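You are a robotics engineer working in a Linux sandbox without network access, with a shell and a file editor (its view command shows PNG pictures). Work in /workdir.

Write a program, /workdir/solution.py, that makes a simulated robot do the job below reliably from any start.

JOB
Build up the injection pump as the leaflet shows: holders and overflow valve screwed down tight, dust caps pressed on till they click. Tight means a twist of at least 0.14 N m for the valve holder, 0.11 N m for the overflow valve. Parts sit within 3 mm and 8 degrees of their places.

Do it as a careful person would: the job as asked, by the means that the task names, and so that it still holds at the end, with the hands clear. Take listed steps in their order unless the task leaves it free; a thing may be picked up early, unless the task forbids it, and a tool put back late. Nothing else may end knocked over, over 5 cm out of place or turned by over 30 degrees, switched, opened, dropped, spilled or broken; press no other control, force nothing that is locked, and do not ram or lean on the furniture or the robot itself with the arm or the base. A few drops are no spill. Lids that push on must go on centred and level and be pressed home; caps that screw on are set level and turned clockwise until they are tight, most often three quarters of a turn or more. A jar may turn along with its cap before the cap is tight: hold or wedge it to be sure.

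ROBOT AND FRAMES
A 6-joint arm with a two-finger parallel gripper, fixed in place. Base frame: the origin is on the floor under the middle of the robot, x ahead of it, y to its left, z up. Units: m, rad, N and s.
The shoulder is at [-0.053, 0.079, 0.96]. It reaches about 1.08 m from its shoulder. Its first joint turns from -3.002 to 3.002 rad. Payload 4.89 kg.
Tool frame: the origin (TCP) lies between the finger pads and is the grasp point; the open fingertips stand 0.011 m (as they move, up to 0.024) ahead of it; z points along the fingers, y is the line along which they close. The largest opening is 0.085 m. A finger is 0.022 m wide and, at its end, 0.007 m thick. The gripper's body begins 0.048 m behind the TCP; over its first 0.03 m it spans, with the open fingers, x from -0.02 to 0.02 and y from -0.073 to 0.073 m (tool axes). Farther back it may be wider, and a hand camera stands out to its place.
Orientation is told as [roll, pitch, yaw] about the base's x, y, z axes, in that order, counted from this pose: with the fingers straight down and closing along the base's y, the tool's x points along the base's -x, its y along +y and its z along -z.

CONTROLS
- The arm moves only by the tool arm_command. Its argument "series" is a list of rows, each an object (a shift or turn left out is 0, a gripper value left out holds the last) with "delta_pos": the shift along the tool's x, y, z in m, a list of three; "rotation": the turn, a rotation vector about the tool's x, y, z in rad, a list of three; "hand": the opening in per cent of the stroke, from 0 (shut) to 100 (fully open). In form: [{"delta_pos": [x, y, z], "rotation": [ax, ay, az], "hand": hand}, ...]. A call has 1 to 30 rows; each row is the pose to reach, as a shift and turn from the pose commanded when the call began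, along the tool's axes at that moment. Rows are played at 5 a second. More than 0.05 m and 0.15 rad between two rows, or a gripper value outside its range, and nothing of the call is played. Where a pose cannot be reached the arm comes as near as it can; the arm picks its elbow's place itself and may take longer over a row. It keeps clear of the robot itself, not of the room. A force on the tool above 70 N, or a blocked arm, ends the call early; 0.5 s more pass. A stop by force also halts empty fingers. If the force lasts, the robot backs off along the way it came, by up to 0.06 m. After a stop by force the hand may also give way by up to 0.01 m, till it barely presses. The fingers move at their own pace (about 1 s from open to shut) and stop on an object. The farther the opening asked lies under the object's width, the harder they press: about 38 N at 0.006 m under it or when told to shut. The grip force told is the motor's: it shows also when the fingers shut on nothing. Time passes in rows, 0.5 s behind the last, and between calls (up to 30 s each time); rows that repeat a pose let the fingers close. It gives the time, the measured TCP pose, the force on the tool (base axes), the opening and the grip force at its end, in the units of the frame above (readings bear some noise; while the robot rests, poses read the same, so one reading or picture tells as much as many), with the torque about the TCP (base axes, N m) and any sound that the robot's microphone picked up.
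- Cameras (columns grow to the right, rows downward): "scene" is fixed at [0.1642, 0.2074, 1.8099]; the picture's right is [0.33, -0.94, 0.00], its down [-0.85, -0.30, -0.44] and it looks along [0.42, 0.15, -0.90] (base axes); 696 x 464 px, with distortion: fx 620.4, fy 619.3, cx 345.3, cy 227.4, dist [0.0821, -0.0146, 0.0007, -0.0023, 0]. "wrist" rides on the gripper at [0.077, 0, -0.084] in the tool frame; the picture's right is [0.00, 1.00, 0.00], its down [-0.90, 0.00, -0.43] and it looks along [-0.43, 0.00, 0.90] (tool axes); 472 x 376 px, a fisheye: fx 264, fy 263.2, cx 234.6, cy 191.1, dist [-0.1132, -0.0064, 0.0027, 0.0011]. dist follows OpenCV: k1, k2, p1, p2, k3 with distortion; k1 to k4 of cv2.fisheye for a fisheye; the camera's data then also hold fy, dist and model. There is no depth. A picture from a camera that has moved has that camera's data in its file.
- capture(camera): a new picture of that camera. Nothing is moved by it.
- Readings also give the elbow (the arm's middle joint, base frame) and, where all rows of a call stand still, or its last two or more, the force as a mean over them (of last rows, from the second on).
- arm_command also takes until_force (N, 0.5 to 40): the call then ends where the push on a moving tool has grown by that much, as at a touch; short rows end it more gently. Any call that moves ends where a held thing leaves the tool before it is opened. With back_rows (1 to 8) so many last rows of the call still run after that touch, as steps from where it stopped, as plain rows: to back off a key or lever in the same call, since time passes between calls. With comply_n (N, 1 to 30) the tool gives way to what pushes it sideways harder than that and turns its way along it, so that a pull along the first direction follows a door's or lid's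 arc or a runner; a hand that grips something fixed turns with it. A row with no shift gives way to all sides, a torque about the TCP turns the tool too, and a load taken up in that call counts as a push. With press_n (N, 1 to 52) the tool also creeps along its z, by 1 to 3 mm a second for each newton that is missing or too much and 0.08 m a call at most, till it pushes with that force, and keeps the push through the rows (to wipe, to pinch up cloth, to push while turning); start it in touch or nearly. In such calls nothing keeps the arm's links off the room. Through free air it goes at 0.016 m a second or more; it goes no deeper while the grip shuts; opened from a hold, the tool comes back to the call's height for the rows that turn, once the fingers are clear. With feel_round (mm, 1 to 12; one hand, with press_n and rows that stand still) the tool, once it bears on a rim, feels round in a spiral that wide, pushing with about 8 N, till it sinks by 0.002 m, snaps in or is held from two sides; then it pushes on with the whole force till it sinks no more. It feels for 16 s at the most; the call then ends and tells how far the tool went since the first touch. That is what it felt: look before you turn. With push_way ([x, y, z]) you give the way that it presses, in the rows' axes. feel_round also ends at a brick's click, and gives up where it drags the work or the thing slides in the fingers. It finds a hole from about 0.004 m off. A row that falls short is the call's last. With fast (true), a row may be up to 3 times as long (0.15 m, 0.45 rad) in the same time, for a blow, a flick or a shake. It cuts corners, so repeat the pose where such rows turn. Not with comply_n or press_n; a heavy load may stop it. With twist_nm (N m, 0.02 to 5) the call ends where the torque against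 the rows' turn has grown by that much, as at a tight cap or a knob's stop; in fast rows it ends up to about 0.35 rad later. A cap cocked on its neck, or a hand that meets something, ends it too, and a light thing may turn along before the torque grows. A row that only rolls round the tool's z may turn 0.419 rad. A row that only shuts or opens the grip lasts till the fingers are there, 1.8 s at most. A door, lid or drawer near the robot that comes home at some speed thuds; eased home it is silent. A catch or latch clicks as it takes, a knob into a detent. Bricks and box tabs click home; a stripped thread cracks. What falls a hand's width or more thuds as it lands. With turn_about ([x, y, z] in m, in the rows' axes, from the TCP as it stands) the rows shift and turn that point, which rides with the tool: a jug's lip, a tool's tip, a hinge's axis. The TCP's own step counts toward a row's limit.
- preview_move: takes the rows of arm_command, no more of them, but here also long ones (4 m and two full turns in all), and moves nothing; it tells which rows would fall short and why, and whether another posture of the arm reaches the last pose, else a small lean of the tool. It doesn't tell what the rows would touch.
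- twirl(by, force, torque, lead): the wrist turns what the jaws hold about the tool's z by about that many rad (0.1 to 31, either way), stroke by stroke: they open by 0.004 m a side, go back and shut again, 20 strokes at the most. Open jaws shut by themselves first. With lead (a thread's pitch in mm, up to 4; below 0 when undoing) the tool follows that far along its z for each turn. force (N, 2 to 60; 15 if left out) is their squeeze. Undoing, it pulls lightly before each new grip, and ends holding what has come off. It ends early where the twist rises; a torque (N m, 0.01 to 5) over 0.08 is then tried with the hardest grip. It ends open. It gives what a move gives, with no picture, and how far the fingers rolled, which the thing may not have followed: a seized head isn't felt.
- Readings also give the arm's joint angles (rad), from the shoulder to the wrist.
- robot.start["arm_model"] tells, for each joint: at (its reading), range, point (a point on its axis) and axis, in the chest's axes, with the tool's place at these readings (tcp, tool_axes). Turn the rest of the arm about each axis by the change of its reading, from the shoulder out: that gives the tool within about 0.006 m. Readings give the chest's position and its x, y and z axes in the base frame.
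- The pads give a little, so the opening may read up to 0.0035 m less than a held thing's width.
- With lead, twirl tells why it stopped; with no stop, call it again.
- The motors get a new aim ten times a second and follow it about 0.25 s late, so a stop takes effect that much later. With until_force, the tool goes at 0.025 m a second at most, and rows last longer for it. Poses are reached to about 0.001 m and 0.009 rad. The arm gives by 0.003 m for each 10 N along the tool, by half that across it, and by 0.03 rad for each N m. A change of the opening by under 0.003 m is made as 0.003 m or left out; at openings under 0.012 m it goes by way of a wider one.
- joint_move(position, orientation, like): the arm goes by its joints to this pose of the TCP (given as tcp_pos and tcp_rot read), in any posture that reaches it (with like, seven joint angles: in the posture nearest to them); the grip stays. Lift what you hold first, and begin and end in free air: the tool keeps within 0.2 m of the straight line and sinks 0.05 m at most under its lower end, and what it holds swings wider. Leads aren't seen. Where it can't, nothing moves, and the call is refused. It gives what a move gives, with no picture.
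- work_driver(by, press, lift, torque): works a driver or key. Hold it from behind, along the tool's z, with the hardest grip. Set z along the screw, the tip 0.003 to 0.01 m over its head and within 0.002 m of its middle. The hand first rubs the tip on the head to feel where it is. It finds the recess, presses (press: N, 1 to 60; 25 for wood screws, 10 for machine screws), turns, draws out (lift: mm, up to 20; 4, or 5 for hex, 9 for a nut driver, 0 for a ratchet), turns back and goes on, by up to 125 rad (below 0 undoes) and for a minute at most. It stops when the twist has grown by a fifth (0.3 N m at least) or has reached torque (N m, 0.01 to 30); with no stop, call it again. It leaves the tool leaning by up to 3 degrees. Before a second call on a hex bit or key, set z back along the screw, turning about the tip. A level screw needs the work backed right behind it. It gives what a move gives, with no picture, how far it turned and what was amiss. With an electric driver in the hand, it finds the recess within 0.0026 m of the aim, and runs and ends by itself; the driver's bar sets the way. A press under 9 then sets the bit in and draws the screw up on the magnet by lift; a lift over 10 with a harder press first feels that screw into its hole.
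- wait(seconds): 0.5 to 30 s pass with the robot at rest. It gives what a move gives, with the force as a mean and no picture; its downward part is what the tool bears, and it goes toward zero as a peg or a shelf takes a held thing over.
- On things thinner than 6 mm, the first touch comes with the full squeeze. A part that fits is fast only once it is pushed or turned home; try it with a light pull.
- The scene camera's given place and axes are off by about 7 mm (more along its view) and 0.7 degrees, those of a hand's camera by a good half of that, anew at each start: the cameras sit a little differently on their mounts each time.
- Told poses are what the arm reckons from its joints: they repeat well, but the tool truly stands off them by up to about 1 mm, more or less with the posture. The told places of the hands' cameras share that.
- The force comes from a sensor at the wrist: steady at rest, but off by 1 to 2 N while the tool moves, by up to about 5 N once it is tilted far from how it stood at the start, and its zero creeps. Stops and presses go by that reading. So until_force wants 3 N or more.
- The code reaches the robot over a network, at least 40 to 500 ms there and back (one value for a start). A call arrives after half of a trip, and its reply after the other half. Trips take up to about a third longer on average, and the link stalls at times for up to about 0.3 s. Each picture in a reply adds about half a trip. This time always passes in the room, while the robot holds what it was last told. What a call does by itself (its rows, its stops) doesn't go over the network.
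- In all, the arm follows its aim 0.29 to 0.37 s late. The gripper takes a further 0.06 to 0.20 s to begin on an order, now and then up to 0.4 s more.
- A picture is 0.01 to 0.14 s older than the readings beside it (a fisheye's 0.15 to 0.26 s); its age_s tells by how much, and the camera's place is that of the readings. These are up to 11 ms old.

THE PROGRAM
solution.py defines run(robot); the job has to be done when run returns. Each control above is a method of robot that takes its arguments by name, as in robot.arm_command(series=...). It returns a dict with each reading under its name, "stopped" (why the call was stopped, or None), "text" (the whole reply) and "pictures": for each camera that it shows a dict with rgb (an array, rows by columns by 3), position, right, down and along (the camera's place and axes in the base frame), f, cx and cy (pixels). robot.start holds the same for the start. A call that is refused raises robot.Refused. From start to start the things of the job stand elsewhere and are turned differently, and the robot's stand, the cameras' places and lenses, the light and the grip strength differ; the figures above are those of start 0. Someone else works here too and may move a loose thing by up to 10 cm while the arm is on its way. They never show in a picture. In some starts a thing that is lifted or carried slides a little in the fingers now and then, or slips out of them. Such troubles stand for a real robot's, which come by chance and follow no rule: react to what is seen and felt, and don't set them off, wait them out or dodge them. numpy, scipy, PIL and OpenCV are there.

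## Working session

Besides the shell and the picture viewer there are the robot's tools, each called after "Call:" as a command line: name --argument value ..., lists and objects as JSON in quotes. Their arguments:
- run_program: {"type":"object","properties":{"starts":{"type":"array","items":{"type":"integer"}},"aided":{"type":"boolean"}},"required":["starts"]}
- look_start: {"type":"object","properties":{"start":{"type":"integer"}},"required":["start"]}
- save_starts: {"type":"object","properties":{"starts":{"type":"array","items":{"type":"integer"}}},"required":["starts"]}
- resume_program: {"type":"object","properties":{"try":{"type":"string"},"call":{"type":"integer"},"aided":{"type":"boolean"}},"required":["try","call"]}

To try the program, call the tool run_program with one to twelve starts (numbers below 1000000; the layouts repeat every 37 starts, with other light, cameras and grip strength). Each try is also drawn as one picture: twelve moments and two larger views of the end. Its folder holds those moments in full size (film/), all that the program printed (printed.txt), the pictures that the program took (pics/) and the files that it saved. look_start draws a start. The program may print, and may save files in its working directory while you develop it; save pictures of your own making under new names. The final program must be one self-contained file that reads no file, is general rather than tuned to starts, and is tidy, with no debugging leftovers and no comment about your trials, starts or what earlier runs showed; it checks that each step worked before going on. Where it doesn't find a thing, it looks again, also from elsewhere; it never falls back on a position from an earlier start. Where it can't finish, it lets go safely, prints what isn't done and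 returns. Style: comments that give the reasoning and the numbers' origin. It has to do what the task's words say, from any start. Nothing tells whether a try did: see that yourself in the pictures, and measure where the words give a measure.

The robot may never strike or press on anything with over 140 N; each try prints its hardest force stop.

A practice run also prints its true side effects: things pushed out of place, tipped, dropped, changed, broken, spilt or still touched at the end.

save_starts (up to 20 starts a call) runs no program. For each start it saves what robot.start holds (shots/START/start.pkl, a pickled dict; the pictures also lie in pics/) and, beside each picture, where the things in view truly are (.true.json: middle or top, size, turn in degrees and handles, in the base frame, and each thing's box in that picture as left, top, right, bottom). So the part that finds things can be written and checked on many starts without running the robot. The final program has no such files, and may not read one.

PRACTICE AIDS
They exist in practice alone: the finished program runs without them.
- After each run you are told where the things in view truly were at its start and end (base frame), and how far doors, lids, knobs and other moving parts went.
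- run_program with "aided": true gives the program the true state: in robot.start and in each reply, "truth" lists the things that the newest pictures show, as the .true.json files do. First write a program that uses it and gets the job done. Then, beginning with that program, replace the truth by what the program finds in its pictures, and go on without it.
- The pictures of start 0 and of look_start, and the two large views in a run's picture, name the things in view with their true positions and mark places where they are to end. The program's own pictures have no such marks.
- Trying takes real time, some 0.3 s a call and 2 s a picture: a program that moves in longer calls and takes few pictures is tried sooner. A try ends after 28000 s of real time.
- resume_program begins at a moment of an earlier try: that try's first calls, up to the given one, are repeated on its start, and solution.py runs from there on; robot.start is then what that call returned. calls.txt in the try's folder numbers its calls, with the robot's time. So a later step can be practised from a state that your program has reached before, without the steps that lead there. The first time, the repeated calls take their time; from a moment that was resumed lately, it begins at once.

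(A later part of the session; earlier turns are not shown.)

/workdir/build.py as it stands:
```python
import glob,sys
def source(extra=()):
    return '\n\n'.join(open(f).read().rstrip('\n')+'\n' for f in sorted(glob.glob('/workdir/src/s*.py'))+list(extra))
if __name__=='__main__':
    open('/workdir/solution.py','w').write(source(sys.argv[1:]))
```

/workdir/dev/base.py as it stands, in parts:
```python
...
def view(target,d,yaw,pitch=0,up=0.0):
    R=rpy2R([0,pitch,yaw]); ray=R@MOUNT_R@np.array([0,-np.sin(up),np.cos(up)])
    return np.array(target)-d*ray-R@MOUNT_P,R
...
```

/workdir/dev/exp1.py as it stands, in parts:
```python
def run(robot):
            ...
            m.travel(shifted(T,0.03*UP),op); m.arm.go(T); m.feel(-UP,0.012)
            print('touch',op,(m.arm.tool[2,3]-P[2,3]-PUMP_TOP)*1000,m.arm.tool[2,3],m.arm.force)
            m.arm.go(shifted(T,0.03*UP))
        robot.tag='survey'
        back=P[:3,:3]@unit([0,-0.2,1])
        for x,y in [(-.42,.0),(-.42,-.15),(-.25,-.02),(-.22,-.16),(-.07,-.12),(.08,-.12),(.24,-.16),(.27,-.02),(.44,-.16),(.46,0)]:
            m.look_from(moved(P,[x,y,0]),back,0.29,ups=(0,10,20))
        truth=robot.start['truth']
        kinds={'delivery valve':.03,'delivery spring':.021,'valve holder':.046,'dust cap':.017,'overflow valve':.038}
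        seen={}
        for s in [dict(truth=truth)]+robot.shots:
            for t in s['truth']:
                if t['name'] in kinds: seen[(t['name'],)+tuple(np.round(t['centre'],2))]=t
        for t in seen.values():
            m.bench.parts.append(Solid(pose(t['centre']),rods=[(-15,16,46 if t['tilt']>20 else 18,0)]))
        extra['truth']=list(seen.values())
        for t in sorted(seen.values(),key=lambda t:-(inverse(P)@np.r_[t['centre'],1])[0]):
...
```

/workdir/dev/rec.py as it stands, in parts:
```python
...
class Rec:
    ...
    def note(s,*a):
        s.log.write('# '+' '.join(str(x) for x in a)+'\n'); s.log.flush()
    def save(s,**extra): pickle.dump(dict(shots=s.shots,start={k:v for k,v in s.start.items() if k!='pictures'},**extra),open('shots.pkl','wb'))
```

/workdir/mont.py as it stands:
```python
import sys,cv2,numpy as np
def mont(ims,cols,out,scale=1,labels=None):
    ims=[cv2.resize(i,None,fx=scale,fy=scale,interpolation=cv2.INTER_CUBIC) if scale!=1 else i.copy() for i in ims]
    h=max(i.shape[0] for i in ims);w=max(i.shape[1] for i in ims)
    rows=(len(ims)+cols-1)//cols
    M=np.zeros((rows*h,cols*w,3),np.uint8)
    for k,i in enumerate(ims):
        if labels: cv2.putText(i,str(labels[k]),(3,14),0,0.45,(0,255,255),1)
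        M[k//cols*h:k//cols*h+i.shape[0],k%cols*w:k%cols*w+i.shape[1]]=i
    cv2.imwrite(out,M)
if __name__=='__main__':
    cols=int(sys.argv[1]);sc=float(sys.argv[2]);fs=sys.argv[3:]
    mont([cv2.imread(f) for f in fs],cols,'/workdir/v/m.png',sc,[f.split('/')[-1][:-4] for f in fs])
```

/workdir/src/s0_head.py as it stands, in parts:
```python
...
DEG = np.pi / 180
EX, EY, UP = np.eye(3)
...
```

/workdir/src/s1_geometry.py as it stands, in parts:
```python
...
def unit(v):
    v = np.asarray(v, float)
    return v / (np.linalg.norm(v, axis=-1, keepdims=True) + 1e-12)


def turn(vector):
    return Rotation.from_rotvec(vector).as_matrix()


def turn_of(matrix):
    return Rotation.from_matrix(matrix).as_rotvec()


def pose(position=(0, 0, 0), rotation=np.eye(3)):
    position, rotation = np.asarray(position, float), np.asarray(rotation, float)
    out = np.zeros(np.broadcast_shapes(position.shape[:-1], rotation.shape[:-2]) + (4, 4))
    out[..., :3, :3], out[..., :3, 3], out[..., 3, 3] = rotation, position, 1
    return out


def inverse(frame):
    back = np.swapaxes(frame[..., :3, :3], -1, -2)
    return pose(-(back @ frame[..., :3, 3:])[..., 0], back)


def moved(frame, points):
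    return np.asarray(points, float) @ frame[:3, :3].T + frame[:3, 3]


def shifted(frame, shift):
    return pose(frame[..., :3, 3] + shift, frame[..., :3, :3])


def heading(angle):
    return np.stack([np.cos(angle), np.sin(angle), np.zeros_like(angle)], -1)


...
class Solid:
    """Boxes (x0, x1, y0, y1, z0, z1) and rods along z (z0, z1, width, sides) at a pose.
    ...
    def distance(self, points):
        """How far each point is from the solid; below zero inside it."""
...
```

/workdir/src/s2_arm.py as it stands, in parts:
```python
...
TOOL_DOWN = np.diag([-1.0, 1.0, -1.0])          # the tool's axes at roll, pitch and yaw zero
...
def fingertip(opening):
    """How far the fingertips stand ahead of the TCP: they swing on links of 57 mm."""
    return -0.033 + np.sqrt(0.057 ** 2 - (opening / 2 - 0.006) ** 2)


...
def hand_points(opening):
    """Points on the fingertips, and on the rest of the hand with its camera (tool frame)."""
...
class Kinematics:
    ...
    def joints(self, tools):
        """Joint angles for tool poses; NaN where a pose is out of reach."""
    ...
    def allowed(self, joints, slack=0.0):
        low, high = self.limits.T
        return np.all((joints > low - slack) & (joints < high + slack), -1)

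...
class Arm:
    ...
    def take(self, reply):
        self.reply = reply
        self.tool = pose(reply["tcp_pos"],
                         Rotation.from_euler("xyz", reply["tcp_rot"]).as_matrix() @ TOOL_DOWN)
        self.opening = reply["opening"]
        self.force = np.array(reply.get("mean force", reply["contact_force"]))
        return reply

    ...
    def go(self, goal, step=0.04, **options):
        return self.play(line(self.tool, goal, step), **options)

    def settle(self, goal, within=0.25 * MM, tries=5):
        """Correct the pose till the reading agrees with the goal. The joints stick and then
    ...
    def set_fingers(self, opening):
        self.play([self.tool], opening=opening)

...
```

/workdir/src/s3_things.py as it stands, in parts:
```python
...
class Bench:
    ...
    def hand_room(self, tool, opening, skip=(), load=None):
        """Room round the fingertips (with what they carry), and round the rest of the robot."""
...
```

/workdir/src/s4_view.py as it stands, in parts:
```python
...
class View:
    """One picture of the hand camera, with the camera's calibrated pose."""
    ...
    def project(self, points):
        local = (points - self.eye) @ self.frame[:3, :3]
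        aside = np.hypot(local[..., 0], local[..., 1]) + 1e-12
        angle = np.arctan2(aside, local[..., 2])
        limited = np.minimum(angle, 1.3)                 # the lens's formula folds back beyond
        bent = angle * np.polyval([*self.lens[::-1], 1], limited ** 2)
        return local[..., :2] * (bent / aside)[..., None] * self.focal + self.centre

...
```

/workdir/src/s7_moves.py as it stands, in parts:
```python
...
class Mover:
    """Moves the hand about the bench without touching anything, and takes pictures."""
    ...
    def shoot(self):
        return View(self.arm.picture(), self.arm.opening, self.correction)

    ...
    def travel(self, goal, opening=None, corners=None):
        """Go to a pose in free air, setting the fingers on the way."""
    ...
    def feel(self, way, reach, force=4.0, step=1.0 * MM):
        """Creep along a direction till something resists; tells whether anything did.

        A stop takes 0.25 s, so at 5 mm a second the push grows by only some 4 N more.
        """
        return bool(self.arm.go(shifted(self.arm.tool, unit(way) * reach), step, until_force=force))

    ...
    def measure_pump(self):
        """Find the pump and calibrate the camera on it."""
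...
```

```bash
cd /workdir && cat > dev/lib.py <<'E'
import pickle,sys,glob,os,time
sys.path.insert(0,'/workdir')
import build
exec(build.source(),globals())
from mont import mont
np.set_printoptions(precision=4,suppress=True,linewidth=200)
def load(run):
    d=pickle.load(open(run+'/shots.pkl','rb'))
    for s in d['shots']: s['view']=View(s['pic'],s['opening'],d.get('corr',np.zeros(6)))
    return d
def crop(view,X,half=40,scale=4,img=None):
    u,v=view.project(np.array(X,float))
    M=np.array([[scale,0,(half-u)*scale],[0,scale,(half-v)*scale]])
    im=np.ascontiguousarray(view.rgb[...,::-1]) if img is None else img
    return cv2.warpAffine(im,M,(int(2*half*scale),int(2*half*scale)),flags=cv2.INTER_CUBIC),M
def poly(im,view,P,col,M=None):
    uv=view.project(np.asarray(P))
    if M is not None: uv=uv@M[:,:2].T+M[:,2]
    if np.abs(uv).max()<5000: cv2.polylines(im,[np.int32(np.round(uv*16))],False,col,1,cv2.LINE_AA,4)
E
python3 - <<'E'
exec(open('/workdir/dev/lib.py').read())
d=load('runs/007_start0'); ims=[]
for s in d['shots']:
    if s['tag'][0]=='part' and s['tag'][1]['tilt']>20:
        t=s['tag'][1]; c=np.array(t['centre']); im,M=crop(s['view'],c,55,2.5)
        poly(im,s['view'],[c,c+0.03*heading(np.array((t['yaw']-90)*DEG))],(255,0,255),M); ims.append(im)
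mont(ims,4,'v/m.png')
E
```

```text
(no output)
```

View /workdir/v/m.png

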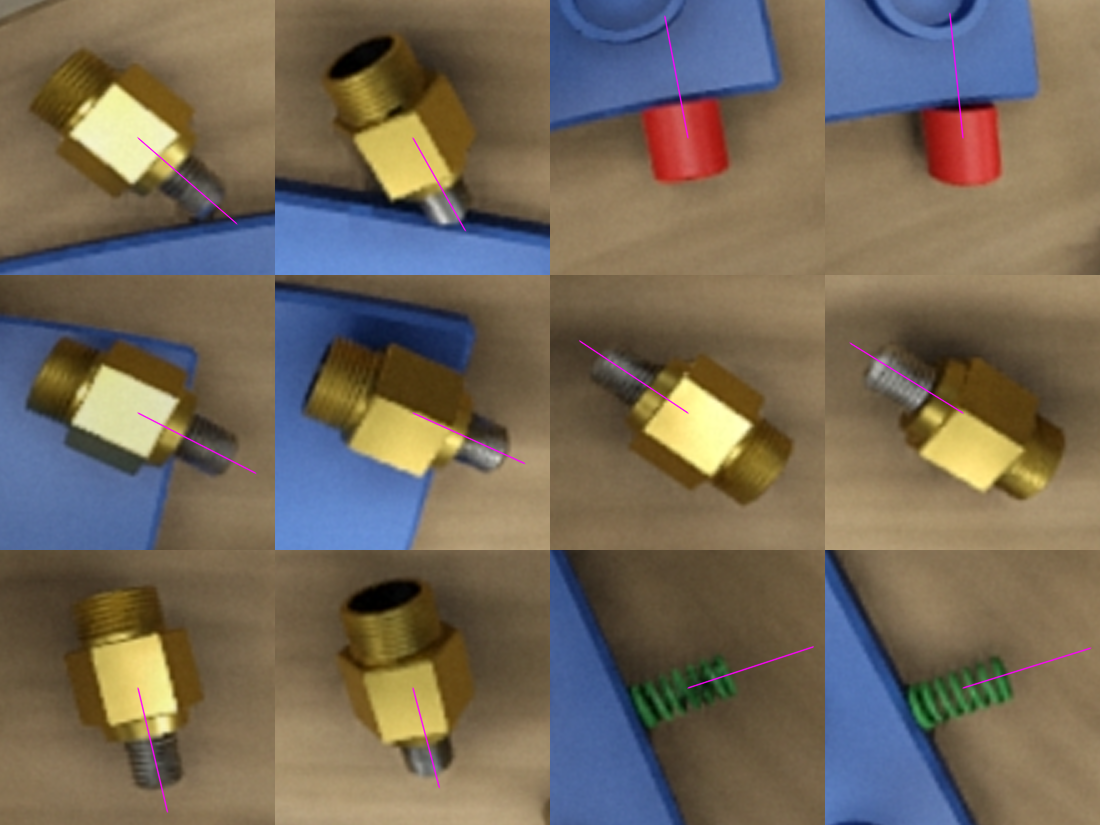

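```bash
cd /workdir && cat > dev/exp2.py <<'E'
def run(robot):
    robot=Rec(robot); m=Mover(robot); extra={}; arm=m.arm
    def shot(tag): robot.tag=tag; return m.shoot()
    def rel(P): return np.round((inverse(P)@arm.tool)[:3,3]*1000,1)
    try:
        robot.tag='pump'
        views,miss=m.measure_pump(); P=m.bench.pump.frame; H=m.bench.height
        extra=dict(pump=P,corr=m.correction)
        DOWN=P[:3,:3]@turn(np.pi*UP)@TOOL_DOWN   # camera towards -x of pump
        if abs(m.kinematics.joints(pose(m.bench.port(0),DOWN))[5])>2: DOWN=P[:3,:3]@TOOL_DOWN
        def pick(c,base,tipz,w,R,name):
            T=pose([c[0],c[1],base+tipz+fingertip(w)],R)
            m.travel(shifted(T,0.04*UP),w+0.012); shot(name+' above')
            arm.go(T,0.01); arm.settle(T); shot(name+' around')
            arm.set_fingers(w-0.006); robot.note(name,'gripped',arm.opening); shot(name+' gripped')
            z=arm.tool[2,3]-base
            arm.go(shifted(arm.tool,0.05*UP)); shot(name+' lifted')
            return z
        def put(i,z,name,depth,force=4):
            port=m.bench.port(i); T=pose(port+(z+0.004)*UP,DOWN)
            m.travel(shifted(T,0.03*UP)); arm.go(T); arm.settle(T); shot(name+' over')
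            for k in range(3):
                hit=m.feel(-UP,depth+0.004,force=force)
                robot.note(name,'hit',hit,'base below top',(port[2]-arm.tool[2,3]+z)*1000,rel(P),arm.force)
                break
            shot(name+' in')
        def leave(w,name):
            arm.set_fingers(w+0.008); shot(name+' open'); arm.go(shifted(arm.tool,0.04*UP)); shot(name+' left')
        for i,c in ((0,[0.589,0.315]),(1,[0.566,0.436])):
            z=pick(c,H,0.0205,0.0064,DOWN,'valve'); put(i,z,'valve',0.021); leave(0.0064,'valve')
        z=pick([0.59,0.469],H,0.008,0.0104,DOWN,'spring')
        T0=z; port=m.bench.port(0); T=pose(port+(z+0.016)*UP,DOWN); m.travel(shifted(T,0.02*UP)); arm.go(T); arm.settle(T); shot('spring over')
        hit=m.feel(-UP,0.021); robot.note('spring hit',hit,(port[2]-arm.tool[2,3]+z)*1000,arm.force); shot('spring in'); leave(0.0104,'spring')
        # holder
        c=np.array([0.519,0.391,H+0.012]); a=heading(np.array(13*DEG)); side=np.cross(UP,a)
        part=pose(c-0.023*a,np.array([UP,-side*-1*-1,a]).T*[1,1,1]); part[:3,1]=np.cross(a,UP)
        zt=unit(-a*np.sin(45*DEG)-UP*np.cos(45*DEG))
        best=None
        for sg in (1,-1):
            y=side*sg; R=np.array([np.cross(y,zt),y,zt]).T
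            if R[2,0]>0: best=R      # camera up at the pick
        R=best
        tipc=c-0.003*a-0.002*UP
        T=pose(tipc-zt*fingertip(0.028),R)
        robot.note('room',m.bench.hand_room(T,0.04))
        pre=shifted(T,-0.04*zt); m.travel(pre,0.04); shot('holder above'); arm.go(T,0.01); shot('holder around')
        arm.set_fingers(0.02); shot('holder gripped'); G=inverse(arm.tool)@part
        arm.go(shifted(arm.tool,0.06*UP)); shot('holder lifted')
        opts=[]
        for ang in np.arange(0,360,15):
            S=pose([0.55,0.27,H+0.003],turn(ang*DEG*UP))@inverse(G)
            j=m.kinematics.joints(S)
            if m.kinematics.allowed(j): opts.append((min(m.bench.hand_room(S,0.04)[1],0.02)-0.002*abs(j[5]-m.kinematics.joints(arm.tool)[5]),ang,S))
        robot.note([(round(o[0],3),o[1]) for o in opts])
        _,ang,S=max(opts,key=lambda o:o[0])
        m.travel(shifted(S,0.04*UP)); arm.go(S); shot('holder upright'); hit=m.feel(-UP,0.008); robot.note('stand',hit,(arm.tool@G)[:3,3],arm.force)
        st=arm.tool@G
        arm.set_fingers(0.04); shot('holder stood'); arm.go(shifted(arm.tool,-0.05*arm.tool[:3,2])); shot('holder stood2')
        tr=min([t for t in robot.truth if t['name']=='valve holder'],key=lambda t:np.linalg.norm(np.array(t['centre'])[:2]-st[:2,3])); robot.note(tr,st)
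        f=np.arctan2(st[1,0],st[0,0])
        R=min([turn((f+k*np.pi/3+np.pi/2)*UP)@TOOL_DOWN for k in range(6)],key=lambda R:np.linalg.norm(turn_of(R.T@DOWN)))
        z=pick(tr['centre'],H,0.014,0.024,R,'holder2')
        T=pose(port+(z+0.022)*UP,DOWN); m.travel(shifted(T,0.02*UP)); arm.go(T); arm.settle(T); shot('holder over')
        hit=m.feel(-UP,0.036); robot.note('holder hit',hit,(port[2]-arm.tool[2,3]+z)*1000,arm.force); shot('holder in')
        for k in range(3):
            o=arm.take(robot.twirl(by=12,force=15,torque=0.2,lead=1.5)); robot.note(o['text'],rel(P)); shot('holder twirled')
            robot.note([t for t in robot.truth if t['name']=='valve holder'])
            if o['stopped']: break
        arm.go(shifted(arm.tool,0.05*UP)); shot('holder left')
        z=pick([0.547,0.487],H,0.006,0.017,DOWN,'cap')
        T=pose(port+(z+0.048)*UP,DOWN); m.travel(shifted(T,0.02*UP)); arm.go(T); arm.settle(T); shot('cap over')
        for F in (4,10,20):
            hit=m.feel(-UP,0.03,force=F); robot.note('cap hit',hit,(port[2]-arm.tool[2,3]+z)*1000,arm.force,arm.reply['text']); shot('cap on')
        leave(0.017,'cap')
    except Exception: traceback.print_exc()
    robot.save(**extra); print('real',time.time()-robot.t0,'cpu',time.process_time())
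E
python3 build.py dev/rec.py dev/exp2.py
```

```text
(no output)
```

Call:
run_program --starts '[0]' --aided true

```text
start 0: the program ran to its end; ended at 334 s after 164 calls; force stops 0; side effects: none; picture: runs/008_start0/film.png
truly, at the start (base frame, m): delivery valve middle [0.566, 0.436, 0.755], turned -146.0 degrees; delivery spring middle [0.571, 0.67, 0.745], turned -114.0 degrees; delivery valve middle [0.521, 0.557, 0.755], turned 92.0 degrees; delivery spring middle [0.671, 0.691, 0.76], turned -153.0 degrees; delivery valve middle [0.637, 0.475, 0.755], turned 159.0 degrees; delivery spring middle [0.576, 0.567, 0.76], turned 36.0 degrees; delivery valve middle [0.589, 0.315, 0.755], turned 49.0 degrees; delivery spring middle [0.59, 0.469, 0.75], turned 141.0 degrees; valve holder middle [0.519, 0.391, 0.752], turned 103.0 degrees; dust cap middle [0.547, 0.487, 0.749], turned 30.0 degrees; valve holder middle [0.599, 0.367, 0.752], turned -37.0 degrees; dust cap middle [0.801, -0.021, 0.749], turned -10.0 degrees; valve holder middle [0.566, 0.167, 0.762], turned 153.0 degrees; dust cap middle [0.68, 0.13, 0.748], turned -103.0 degrees; valve holder middle [0.508, 0.102, 0.752], turned 116.0 degrees; dust cap middle [0.561, -0.071, 0.758], turned 0.0 degrees
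truly, at the end (base frame, m): delivery valve middle [0.742, 0.381, 0.853], turned -146.0 degrees; delivery spring middle [0.571, 0.67, 0.745], turned -114.0 degrees; delivery valve middle [0.521, 0.557, 0.755], turned 92.0 degrees; delivery spring middle [0.671, 0.691, 0.76], turned -153.0 degrees; delivery valve middle [0.637, 0.475, 0.755], turned 159.0 degrees; delivery spring middle [0.576, 0.567, 0.76], turned 36.0 degrees; valve holder middle [0.743, 0.428, 0.87], turned -127.0 degrees; dust cap middle [0.743, 0.428, 0.889], turned 29.0 degrees; valve holder middle [0.615, 0.366, 0.752], turned -21.0 degrees; dust cap middle [0.801, -0.021, 0.749], turned -10.0 degrees; valve holder middle [0.566, 0.167, 0.762], turned 153.0 degrees; dust cap middle [0.68, 0.13, 0.748], turned -103.0 degrees; dust cap middle [0.561, -0.071, 0.758], turned 0.0 degrees; overflow valve middle [0.502, -0.09, 0.749], turned -72.0 degrees; leaflet middle [0.94, 0.327, 0.873], turned -88.0 degrees; parts board middle [0.644, 0.646, 0.749], turned -114.0 degrees
real 466.47254705429077 cpu 3.094141179
```

```bash
cd /workdir && grep -v capture runs/008_start0/log.txt | awk '/^#/ || /until_force/ || /twirl/ || /sound/' | sed 's/tcp_rot=[^]]*]//' | cut -c1-700
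```

```text
# valve gripped 0.0068
45 [79 8.3] arm_command {'series': (25, None), 'until_force': 4} -> stopped=stopped in row 25: the force on the tool changed by as much as was asked; the commanded pose now lies on the row's line, as far along as the tool got clock=75.2 tcp_pos=[0.7433, 0.4284, 0.8826]  contact_force=[-0.6, 0.0, 0.9] torque=[0.01, -0.08, 0.03] opening=0.0068 gripper_force=37.7 stopped in row 25=the force on the tool changed by as much as was asked; the commanded pose now lies on the row's line, as far along as the tool got
# valve hit True base below top 19.399999999999974 [-72.2  -0.2 142.9] [-0.6  0.   0.9]
# valve gripped 0.0068
71 [120 7.4] arm_command {'series': (25, None), 'until_force': 4} -> stopped=stopped in row 25: the force on the tool changed by as much as was asked; the commanded pose now lies on the row's line, as far along as the tool got clock=109.3 tcp_pos=[0.7421, 0.3796, 0.8825]  contact_force=[-0.3, -1.2, 0.6] torque=[0.06, -0.07, 0.01] opening=0.0068 gripper_force=37.0 stopped in row 25=the force on the tool changed by as much as was asked; the commanded pose now lies on the row's line, as far along as the tool got
# valve hit True base below top 19.300000000000097 [-23.4  -0.1 142.8] [-0.3 -1.2  0.6]
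# spring gripped 0.0106
94 [159 6.9] arm_command {'series': (21, None), 'until_force': 4.0} -> clock=138.9 tcp_pos=[0.7433, 0.4287, 0.8858]  contact_force=[-0.8, -0.5, 1.9] torque=[0.06, -0.09, 0.02] opening=0.0106 gripper_force=22.2
# spring hit False 4.0000000000000036 [-0.8 -0.5  1.9]
# room (np.float64(0.0030575160942520885), np.float64(0.021877013979396925))
# [(np.float64(0.015), np.int64(45)), (np.float64(0.015), np.int64(60)), (np.float64(0.015), np.int64(75)), (np.float64(0.016), np.int64(90)), (np.float64(0.016), np.int64(105)), (np.float64(0.017), np.int64(120)), (np.float64(0.018), np.int64(135)), (np.float64(0.018), np.int64(150)), (np.float64(0.019), np.int64(165)), (np.float64(0.02), np.int64(180)), (np.float64(0.02), np.int64(195)), (np.float64(0.019), np.int64(210)), (np.float64(0.019), np.int64(225)), (np.float64(0.018), np.int64(240)), (np.float64(0.017), np.int64(255)), (np.float64(0.016), np.int64(270)), (np.float64(0.016), np.int64(285)), (np.float64(0.015), np.int64(300)), (np.float64(0.015), np.int64(315)), (np.float64(-0.005)
113 [193 2.6] arm_command {'series': (8, None), 'until_force': 4.0} -> stopped=stopped in row 6: the force on the tool changed by as much as was asked; the commanded pose now lies on the row's line, as far along as the tool got clock=165.9 tcp_pos=[0.536, 0.2658, 0.7766]  contact_force=[1.6, -1.7, 1.9] torque=[0.19, 0.23, 0.25] opening=0.0277 gripper_force=37.2 stopped in row 6=the force on the tool changed by as much as was asked; the commanded pose now lies on the row's line, as far along as the tool got
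# stand True [0.5501 0.2693 0.7404] [ 1.6 -1.7  1.9]
# {'name': 'valve holder', 'centre': [0.549, 0.27, 0.763], 'size': [0.028, 0.024, 0.046], 'yaw': 106.0, 'tilt': 0, 'foot_top_z': [0.74, 0.786]} [[-0.9642  0.2653  0.0014  0.5501]
# holder2 gripped 0.0239
136 [241 10.5] arm_command {'series': (30, None), 'until_force': 4.0} -> stopped=stopped in row 27: the force on the tool changed by as much as was asked; the commanded pose now lies on the row's line, as far along as the tool got clock=200.7 tcp_pos=[0.7432, 0.4289, 0.8936]  contact_force=[-0.1, 0.1, -0.7] torque=[0.12, -0.02, 0.01] opening=0.0239 gripper_force=37.2 stopped in row 27=the force on the tool changed by as much as was asked; the commanded pose now lies on the row's line, as far along as the tool got
# holder hit True 2.2000000000000908 [-0.1  0.1 -0.7]
138 [313 70.0] twirl {'by': 12, 'force': 15, 'torque': 0.2, 'lead': 1.5} -> clock=244.9 tcp_pos=[0.7435, 0.4276, 0.8919]  contact_force=[0.2, -0.7, 0.0] mean force=[-0.14, -0.5, 0.21] torque=[0.08, 0.01, 0.02] opening=0.0372 gripper_force=0.0 fingers rolled=12.008 strokes=5
# clock: 244.9
# [{'name': 'valve holder', 'centre': [0.743, 0.428, 0.873], 'size': [0.028, 0.024, 0.046], 'yaw': 122.0, 'tilt': 0, 'foot_top_z': [0.85, 0.896]}, {'name': 'valve holder', 'centre': [0.615, 0.366, 0.752], 'size': [0.028, 0.024, 0.046], 'yaw': -21.0, 'tilt': 90, 'foot_top_z': [0.74, 0.764]}, {'name': 'valve holder', 'centre': [0.566, 0.167, 0.762], 'size': [0.028, 0.024, 0.046], 'yaw': 153.0, 'tilt': 90, 'foot_top_z': [0.75, 0.774]}, {'name': 'valve holder', 'centre': [0.508, 0.102, 0.752], 'size': [0.028, 0.024, 0.046], 'yaw': 116.0, 'tilt': 90, 'foot_top_z': [0.74, 0.764]}]
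140 [399 84.5] twirl {'by': 12, 'force': 15, 'torque': 0.2, 'lead': 1.5} -> stopped=the twist at the wrist rose to the torque asked for clock=297.6 tcp_pos=[0.7433, 0.4281, 0.8901]  contact_force=[0.0, -0.6, 0.3] mean force=[-0.13, -0.69, 0.37] torque=[0.07, -0.02, 0.02] opening=0.0372 gripper_force=0.1 fingers rolled=9.634 strokes=5
# clock: 297.6
# [{'name': 'valve holder', 'centre': [0.743, 0.428, 0.87], 'size': [0.028, 0.024, 0.046], 'yaw': -127.0, 'tilt': 0, 'foot_top_z': [0.847, 0.893]}, {'name': 'valve holder', 'centre': [0.615, 0.366, 0.752], 'size': [0.028, 0.024, 0.046], 'yaw': -21.0, 'tilt': 90, 'foot_top_z': [0.74, 0.764]}, {'name': 'valve holder', 'centre': [0.566, 0.167, 0.762], 'size': [0.028, 0.024, 0.046], 'yaw': 153.0, 'tilt': 90, 'foot_top_z': [0.75, 0.774]}, {'name': 'valve holder', 'centre': [0.508, 0.102, 0.752], 'size': [0.028, 0.024, 0.046], 'yaw': 116.0, 'tilt': 90, 'foot_top_z': [0.74, 0.764]}]
# cap gripped 0.0167
155 [441 12.5] arm_command {'series': (30, None), 'until_force': 4} -> stopped=stopped in row 29: the force on the tool changed by as much as was asked; the commanded pose now lies on the row's line, as far along as the tool got clock=322.6 tcp_pos=[0.7436, 0.4289, 0.911]  contact_force=[0.0, -0.5, 1.4] torque=[0.08, 0.0, 0.03] opening=0.0167 gripper_force=27.9 stopped in row 29=the force on the tool changed by as much as was asked; the commanded pose now lies on the row's line, as far along as the tool got
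# cap hit True -23.600000000000065 [ 0.  -0.5  1.4] clock: 322.6
157 [449 6.4] arm_command {'series': (30, None), 'until_force': 10} -> stopped=stopped in row 8: the force on the tool changed by as much as was asked; the commanded pose now lies on the row's line, as far along as the tool got clock=325.3 tcp_pos=[0.7436, 0.4289, 0.911]  contact_force=[0.1, -0.7, 2.0] torque=[0.1, 0.0, 0.03] opening=0.0167 gripper_force=28.1 stopped in row 8=the force on the tool changed by as much as was asked; the commanded pose now lies on the row's line, as far along as the tool got
# cap hit True -23.600000000000065 [ 0.1 -0.7  2. ] clock: 325.3
159 [459 8.7] arm_command {'series': (30, None), 'until_force': 20} -> stopped=stopped in row 14: the force on the tool changed by as much as was asked; the commanded pose now lies on the row's line, as far along as the tool got clock=329.4 tcp_pos=[0.7435, 0.4286, 0.9098]  contact_force=[0.1, -0.5, 2.8] torque=[0.12, -0.09, 0.04] opening=0.0167 gripper_force=27.9 heard=snap stopped in row 14=the force on the tool changed by as much as was asked; the commanded pose now lies on the row's line, as far along as the tool got
# cap hit True -22.400000000000087 [ 0.1 -0.5  2.8] clock: 329.4
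```

```bash
cd /workdir && python3 - <<'E'
exec(open('/workdir/dev/lib.py').read())
d=load('runs/008_start0'); ims=[];L=[]
for s in d['shots']:
    if s['tag']!='pump':
        v=s['view']; im,M=crop(v,moved(v.tool,[0,0,0.022]),75,1.4); ims.append(im);L.append(s['tag'])
print(len(ims))
mont(ims[:24],8,'v/m.png',labels=L[:24]); mont(ims[24:],8,'v/m2.png',labels=L[24:])
E
```

```text
50
```

View /workdir/v/m.png

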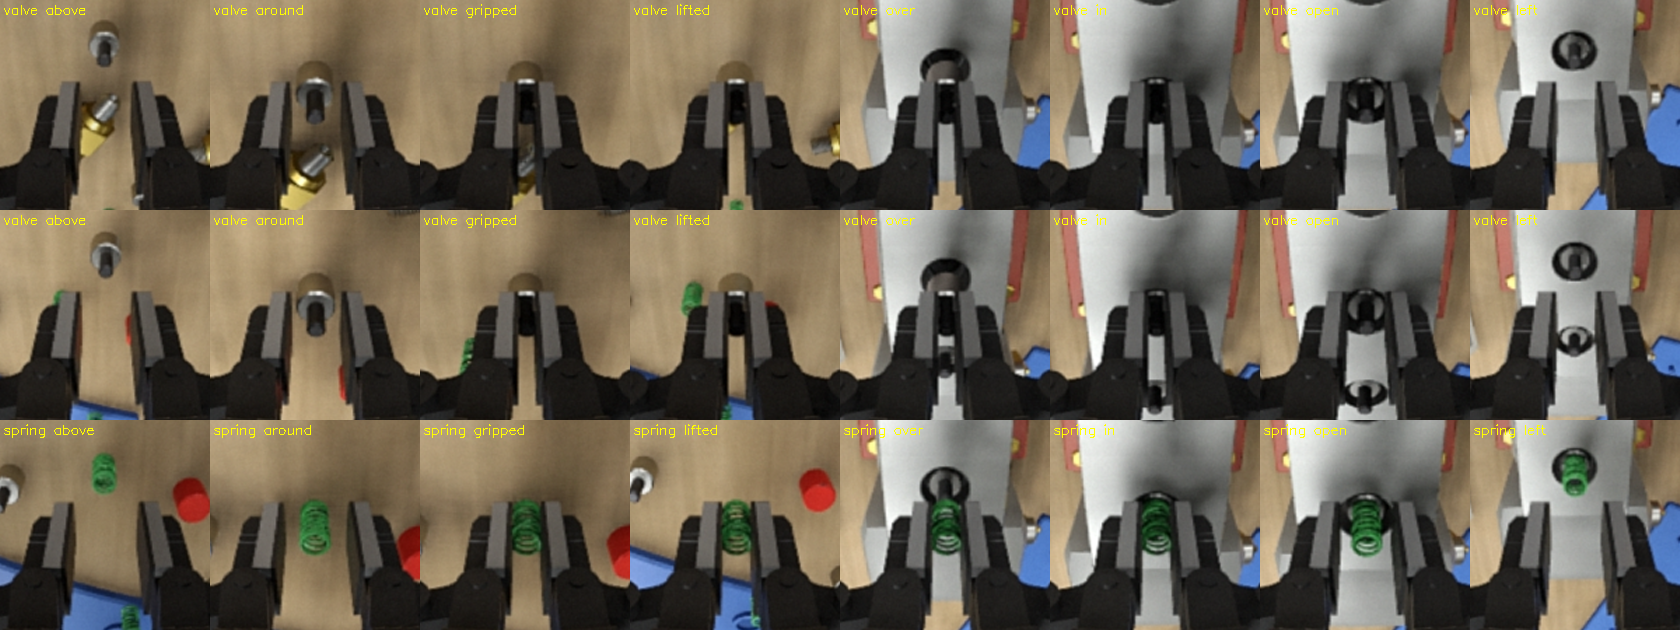

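View /workdir/v/m2.png

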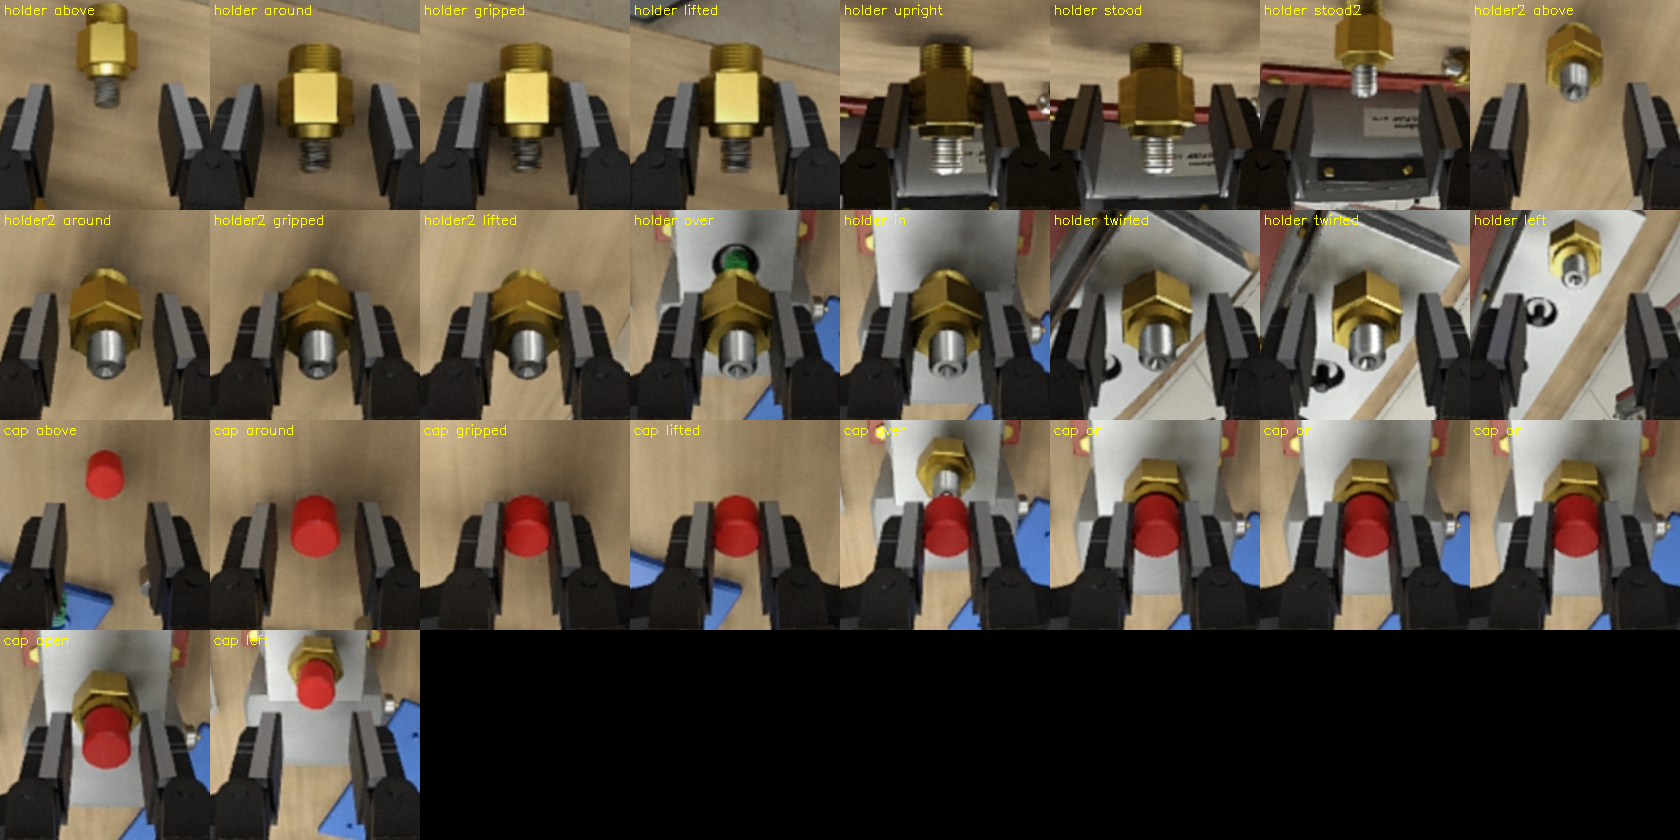

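```bash
cd /workdir && python3 - <<'E'
exec(open('/workdir/dev/lib.py').read())
d=load('runs/008_start0'); last=None
for s in d['shots']:
    for t in s['truth']:
        if t['name']=='valve holder' and abs(t['centre'][1]-0.367)<0.01 and t['centre'][2]<0.8:
            k=(t['centre'],t['yaw'])
            if k!=last: print(s['n'],s['tag'],k)
            last=k
ims=[];L=[]
for r in sorted(glob.glob('runs/00[67]_start*')):
    d=load(r); S=[s for s in d['shots'] if s['tag']=='survey']
    ims.append(S[4]['view'].rgb[...,::-1]);L.append(r[9:])
mont(ims[:12],4,'v/m.png',labels=L)
E
```

```text
2 pump ([0.599, 0.367, 0.752], -37.0)
112 holder upright ([0.615, 0.366, 0.752], -21.0)
```

View /workdir/v/m.png

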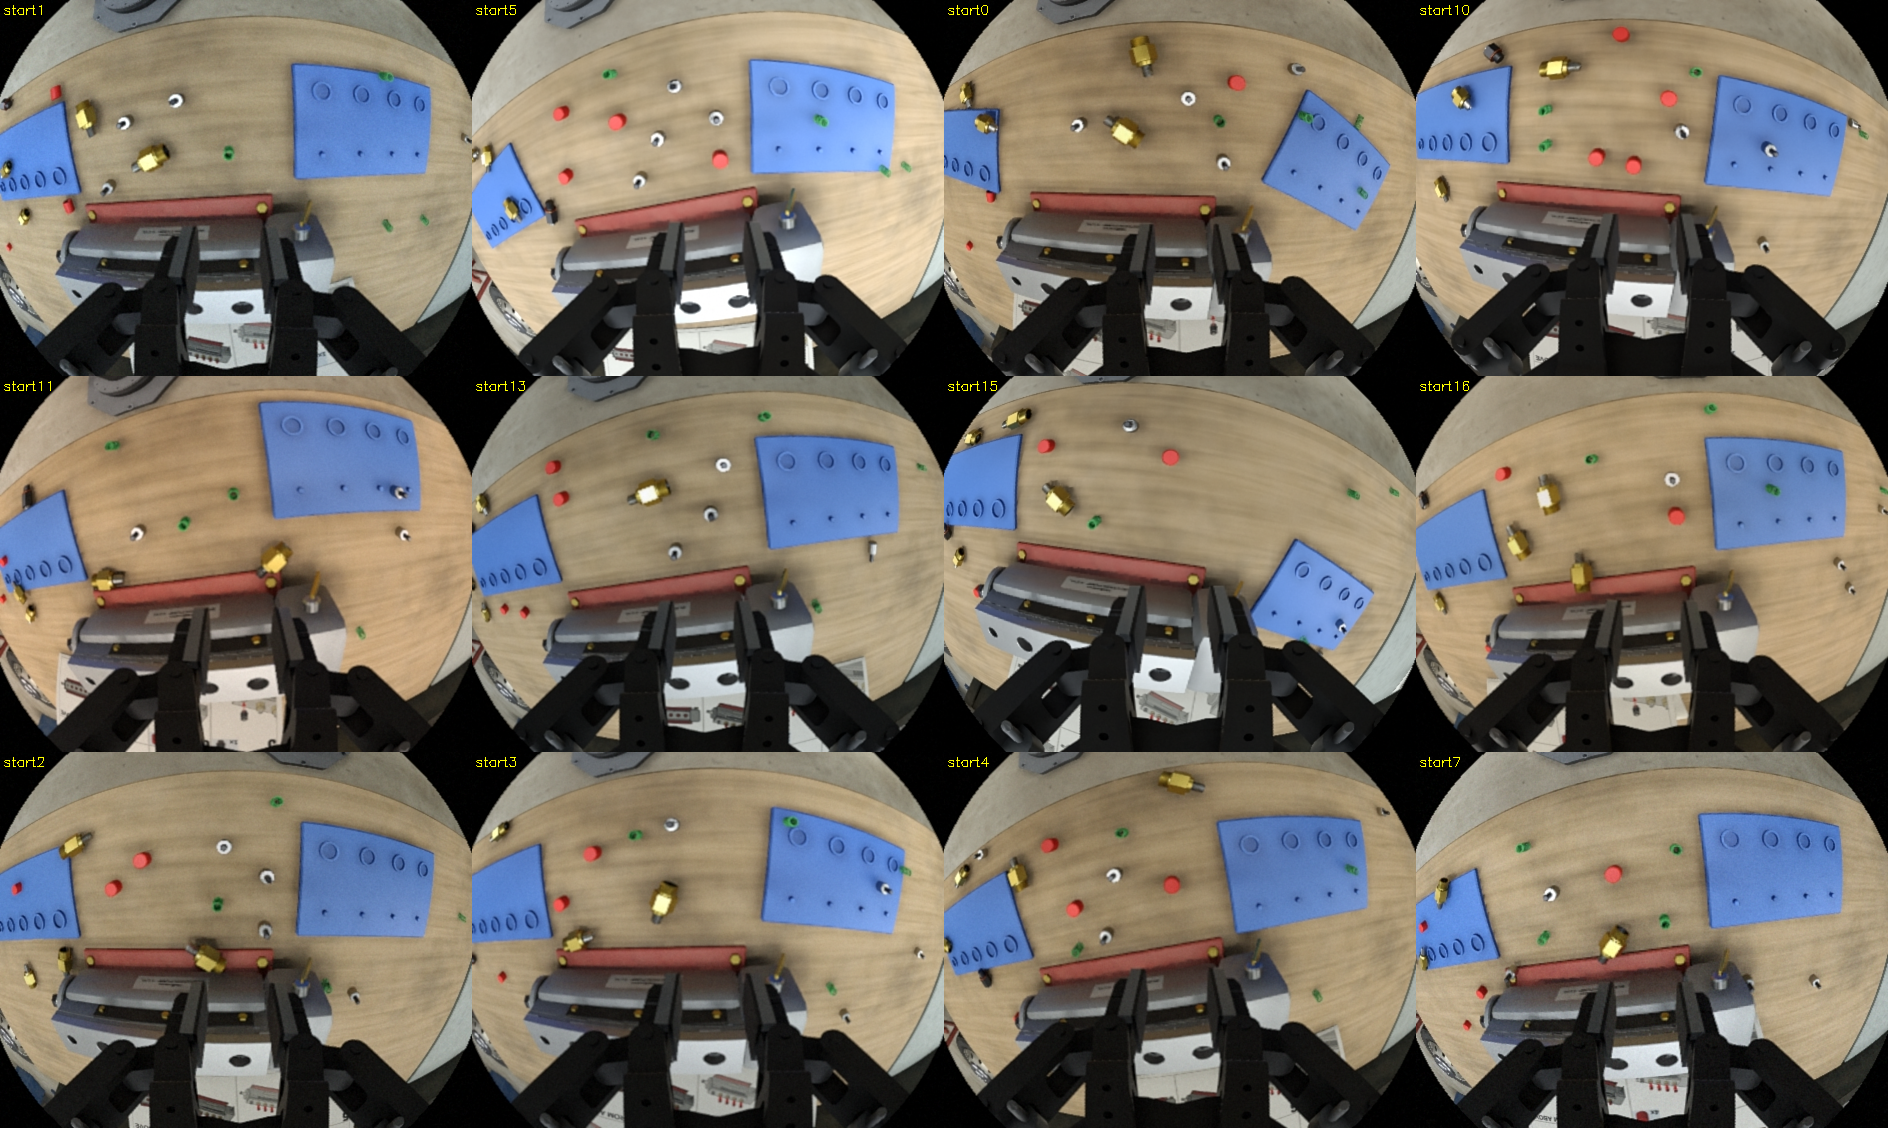

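```bash
cd /workdir && cat >> dev/lib.py <<'E'
NAMES={'delivery valve':'valve','delivery spring':'spring','valve holder':'holder','dust cap':'cap','overflow valve':'overflow'}
def truth_frame(t):
    R=turn(t['yaw']*DEG*UP)@turn(t['tilt']*DEG*EX)
    if t['tilt']>20: R=R@turn(90*DEG*UP)
    else: R=R@turn(30*DEG*UP)
    return pose(np.array(t['centre'])-R[:,2]*t['size'][2]/2,R)
E
python3 - <<'E'
exec(open('/workdir/dev/lib.py').read())
d=load('runs/008_start0')
t=dict(centre=[0.599,0.367,0.752],yaw=-37,tilt=90,size=[0,0,.046])
H=Solid(truth_frame(t),rods=[(0,11,20,0),(11,29,24,6),(29,34,19,0),(34,46,11,0)])
for s in d['shots']:
    if s['tag'].startswith('holder ') and s['n']<120:
        a,b=hand_points(s['opening']); T=s['view'].tool
        print(s['tag'],H.distance(moved(T,a)).min(),H.distance(moved(T,b)).min())
for r in sorted(glob.glob('runs/00[67]_start*')):
    d=load(r); out=[]
    for s in d['shots']:
        L=np.log(s['view'].light+0.004); u=L[...,0]-L[...,1]; v=L[...,2]-L[...,1]
        w=(u>0.1)&(u<0.9)&(v<-0.3)&(v>-1.2)&(L[...,1]>-3)
        out.append([np.median(u[w]),np.median(v[w]),np.median(L[...,1][w]),w.mean()])
    out=np.array(out); print(r[9:],np.round(np.percentile(out,[5,50,95],axis=0).T,2).tolist())
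E
```

```text
holder above 0.02414274825350527 0.02996953340532738
holder around 0.030484468416610094 0.017251453974530533
holder gripped 0.032503835783362404 0.01983017290596136
holder lifted 0.06334167341518013 0.06226143316820235
holder upright 0.06577509073256634 0.08910815831475045
holder stood 0.061965521202186874 0.08733196169408479
holder stood2 0.10112192805548437 0.13565306089642448
start1 [[0.17, 0.18, 0.21], [-0.48, -0.45, -0.42], [-1.58, -1.18, -0.96], [0.28, 0.41, 0.63]]
start5 [[0.2, 0.22, 0.23], [-0.47, -0.42, -0.4], [-1.33, -0.74, -0.5], [0.04, 0.38, 0.51]]
start0 [[0.29, 0.3, 0.34], [-0.63, -0.59, -0.56], [-1.66, -1.38, -1.15], [0.31, 0.48, 0.59]]
start10 [[0.25, 0.28, 0.31], [-0.58, -0.53, -0.47], [-1.64, -1.29, -1.03], [0.26, 0.41, 0.54]]
start11 [[0.39, 0.41, 0.44], [-0.68, -0.64, -0.6], [-1.56, -1.28, -1.06], [0.31, 0.51, 0.68]]
start13 [[0.21, 0.22, 0.25], [-0.53, -0.5, -0.48], [-1.68, -1.35, -1.05], [0.29, 0.41, 0.56]]
start15 [[0.23, 0.24, 0.26], [-0.53, -0.49, -0.47], [-1.37, -1.2, -0.96], [0.25, 0.39, 0.58]]
start16 [[0.31, 0.32, 0.34], [-0.65, -0.6, -0.56], [-1.31, -1.07, -0.86], [0.34, 0.51, 0.63]]
start2 [[0.25, 0.26, 0.28], [-0.58, -0.55, -0.52], [-1.48, -1.18, -0.98], [0.35, 0.43, 0.6]]
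start3 [[0.24, 0.25, 0.28], [-0.55, -0.52, -0.5], [-1.48, -1.24, -1.02], [0.28, 0.4, 0.61]]
start4 [[0.15, 0.27, 0.31], [-0.61, -0.57, -0.38], [-1.67, -1.34, -1.1], [0.22, 0.42, 0.55]]
start7 [[0.23, 0.24, 0.26], [-0.52, -0.48, -0.46], [-1.45, -1.18, -0.96], [0.23, 0.38, 0.63]]
start8 [[0.26, 0.27, 0.29], [-0.53, -0.5, -0.48], [-1.61, -1.29, -1.04], [0.31, 0.41, 0.58]]
start9 [[0.35, 0.36, 0.38], [-0.63, -0.58, -0.55], [-1.43, -1.18, -0.97], [0.3, 0.47, 0.61]]
```

```bash
cd /workdir && python3 - <<'E'
exec(open('/workdir/dev/lib.py').read())
d=load('runs/008_start0')
ims=[]
for s in d['shots']:
    k=[(t['centre'],t['yaw']) for t in s['truth'] if t['name']=='valve holder' and abs(t['centre'][1]-0.367)<0.01 and t['centre'][2]<0.8]
    if 75<s['n']<116: print(s['n'],s['tag'],k)
    if s['tag'] in('holder above','holder around','holder gripped','holder lifted'): ims.append(s['view'].rgb[...,::-1])
mont(ims,4,'v/m.png')
E
awk '$1>=98 && $1<=111' runs/008_start0/log.txt | grep -v capture | cut -c1-260
```

```text
76 valve left [([0.599, 0.367, 0.752], -37.0)]
79 spring above [([0.599, 0.367, 0.752], -37.0)]
81 spring around [([0.599, 0.367, 0.752], -37.0)]
83 spring gripped [([0.599, 0.367, 0.752], -37.0)]
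85 spring lifted [([0.599, 0.367, 0.752], -37.0)]
93 spring over [([0.599, 0.367, 0.752], -37.0)]
95 spring in [([0.599, 0.367, 0.752], -37.0)]
97 spring open [([0.599, 0.367, 0.752], -37.0)]
99 spring left [([0.599, 0.367, 0.752], -37.0)]
102 holder above [([0.599, 0.367, 0.752], -37.0)]
104 holder around [([0.599, 0.367, 0.752], -37.0)]
106 holder gripped [([0.599, 0.367, 0.752], -37.0)]
108 holder lifted [([0.599, 0.367, 0.752], -37.0)]
112 holder upright [([0.615, 0.366, 0.752], -21.0)]
115 holder stood [([0.615, 0.366, 0.752], -21.0)]
98 [164 1.0] arm_command {'series': (2, None)} -> clock=142.6 tcp_pos=[0.7433, 0.4285, 0.925] tcp_rot=[-0.002, 0.004, 1.539] contact_force=[-0.1, -0.3, -0.6] torque=[0.04, -0.01, -0.01] opening=0.0186 gripper_force=0.0
100 [168 2.8] arm_command {'series': (13, 47.05882352941176)} -> clock=146.7 tcp_pos=[0.5599, 0.3995, 0.9199] tcp_rot=[0.012, 0.782, 0.239] contact_force=[-1.3, 3.3, 0.3] torque=[-0.41, -0.16, 0.33] opening=0.0399 gripper_force=0.1
101 [170 2.0] arm_command {'series': (6, None)} -> clock=148.8 tcp_pos=[0.56, 0.3996, 0.7941] tcp_rot=[0.0, 0.789, 0.231] contact_force=[-1.7, 3.2, 0.9] torque=[-0.38, -0.28, 0.33] opening=0.0399 gripper_force=0.0
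103 [173 1.5] arm_command {'series': (4, None)} -> clock=151.1 tcp_pos=[0.5317, 0.3942, 0.7664] tcp_rot=[0.0, 0.789, 0.221] contact_force=[-1.4, 3.1, 0.7] torque=[-0.36, -0.22, 0.32] opening=0.0399 gripper_force=0.1
105 [176 2.6] arm_command {'series': (1, 23.52941176470588)} -> clock=154.0 tcp_pos=[0.5318, 0.3943, 0.7663] tcp_rot=[-0.002, 0.787, 0.222] contact_force=[-1.1, 3.5, 0.7] mean force=[-1.46, 3.26, 0.69] torque=[-0.4, -0.2, 0.34] opening=0.0277 gripper_force=36.
107 [179 2.2] arm_command {'series': (2, None)} -> clock=155.8 tcp_pos=[0.5319, 0.3943, 0.8269] tcp_rot=[0.0, 0.787, 0.222] contact_force=[-1.7, 3.2, -0.7] torque=[-0.38, -0.18, 0.31] opening=0.0277 gripper_force=37.3
109 [186 5.0] arm_command {'series': (16, None)} -> clock=160.5 tcp_pos=[0.535, 0.2672, 0.8804] tcp_rot=[0.005, -0.789, 0.255] contact_force=[1.0, -1.4, 0.4] torque=[0.17, 0.24, 0.2] opening=0.0277 gripper_force=37.2
110 [188 1.9] arm_command {'series': (4, None)} -> clock=162.3 tcp_pos=[0.536, 0.2661, 0.8182] tcp_rot=[0.004, -0.782, 0.255] contact_force=[0.5, -1.4, 0.8] torque=[0.15, 0.24, 0.21] opening=0.0277 gripper_force=36.8
111 [189 1.7] arm_command {'series': (1, None)} -> clock=163.5 tcp_pos=[0.5357, 0.2657, 0.7793] tcp_rot=[0.003, -0.782, 0.265] contact_force=[0.8, -1.9, 0.8] torque=[0.2, 0.27, 0.27] opening=0.0277 gripper_force=37.0
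```

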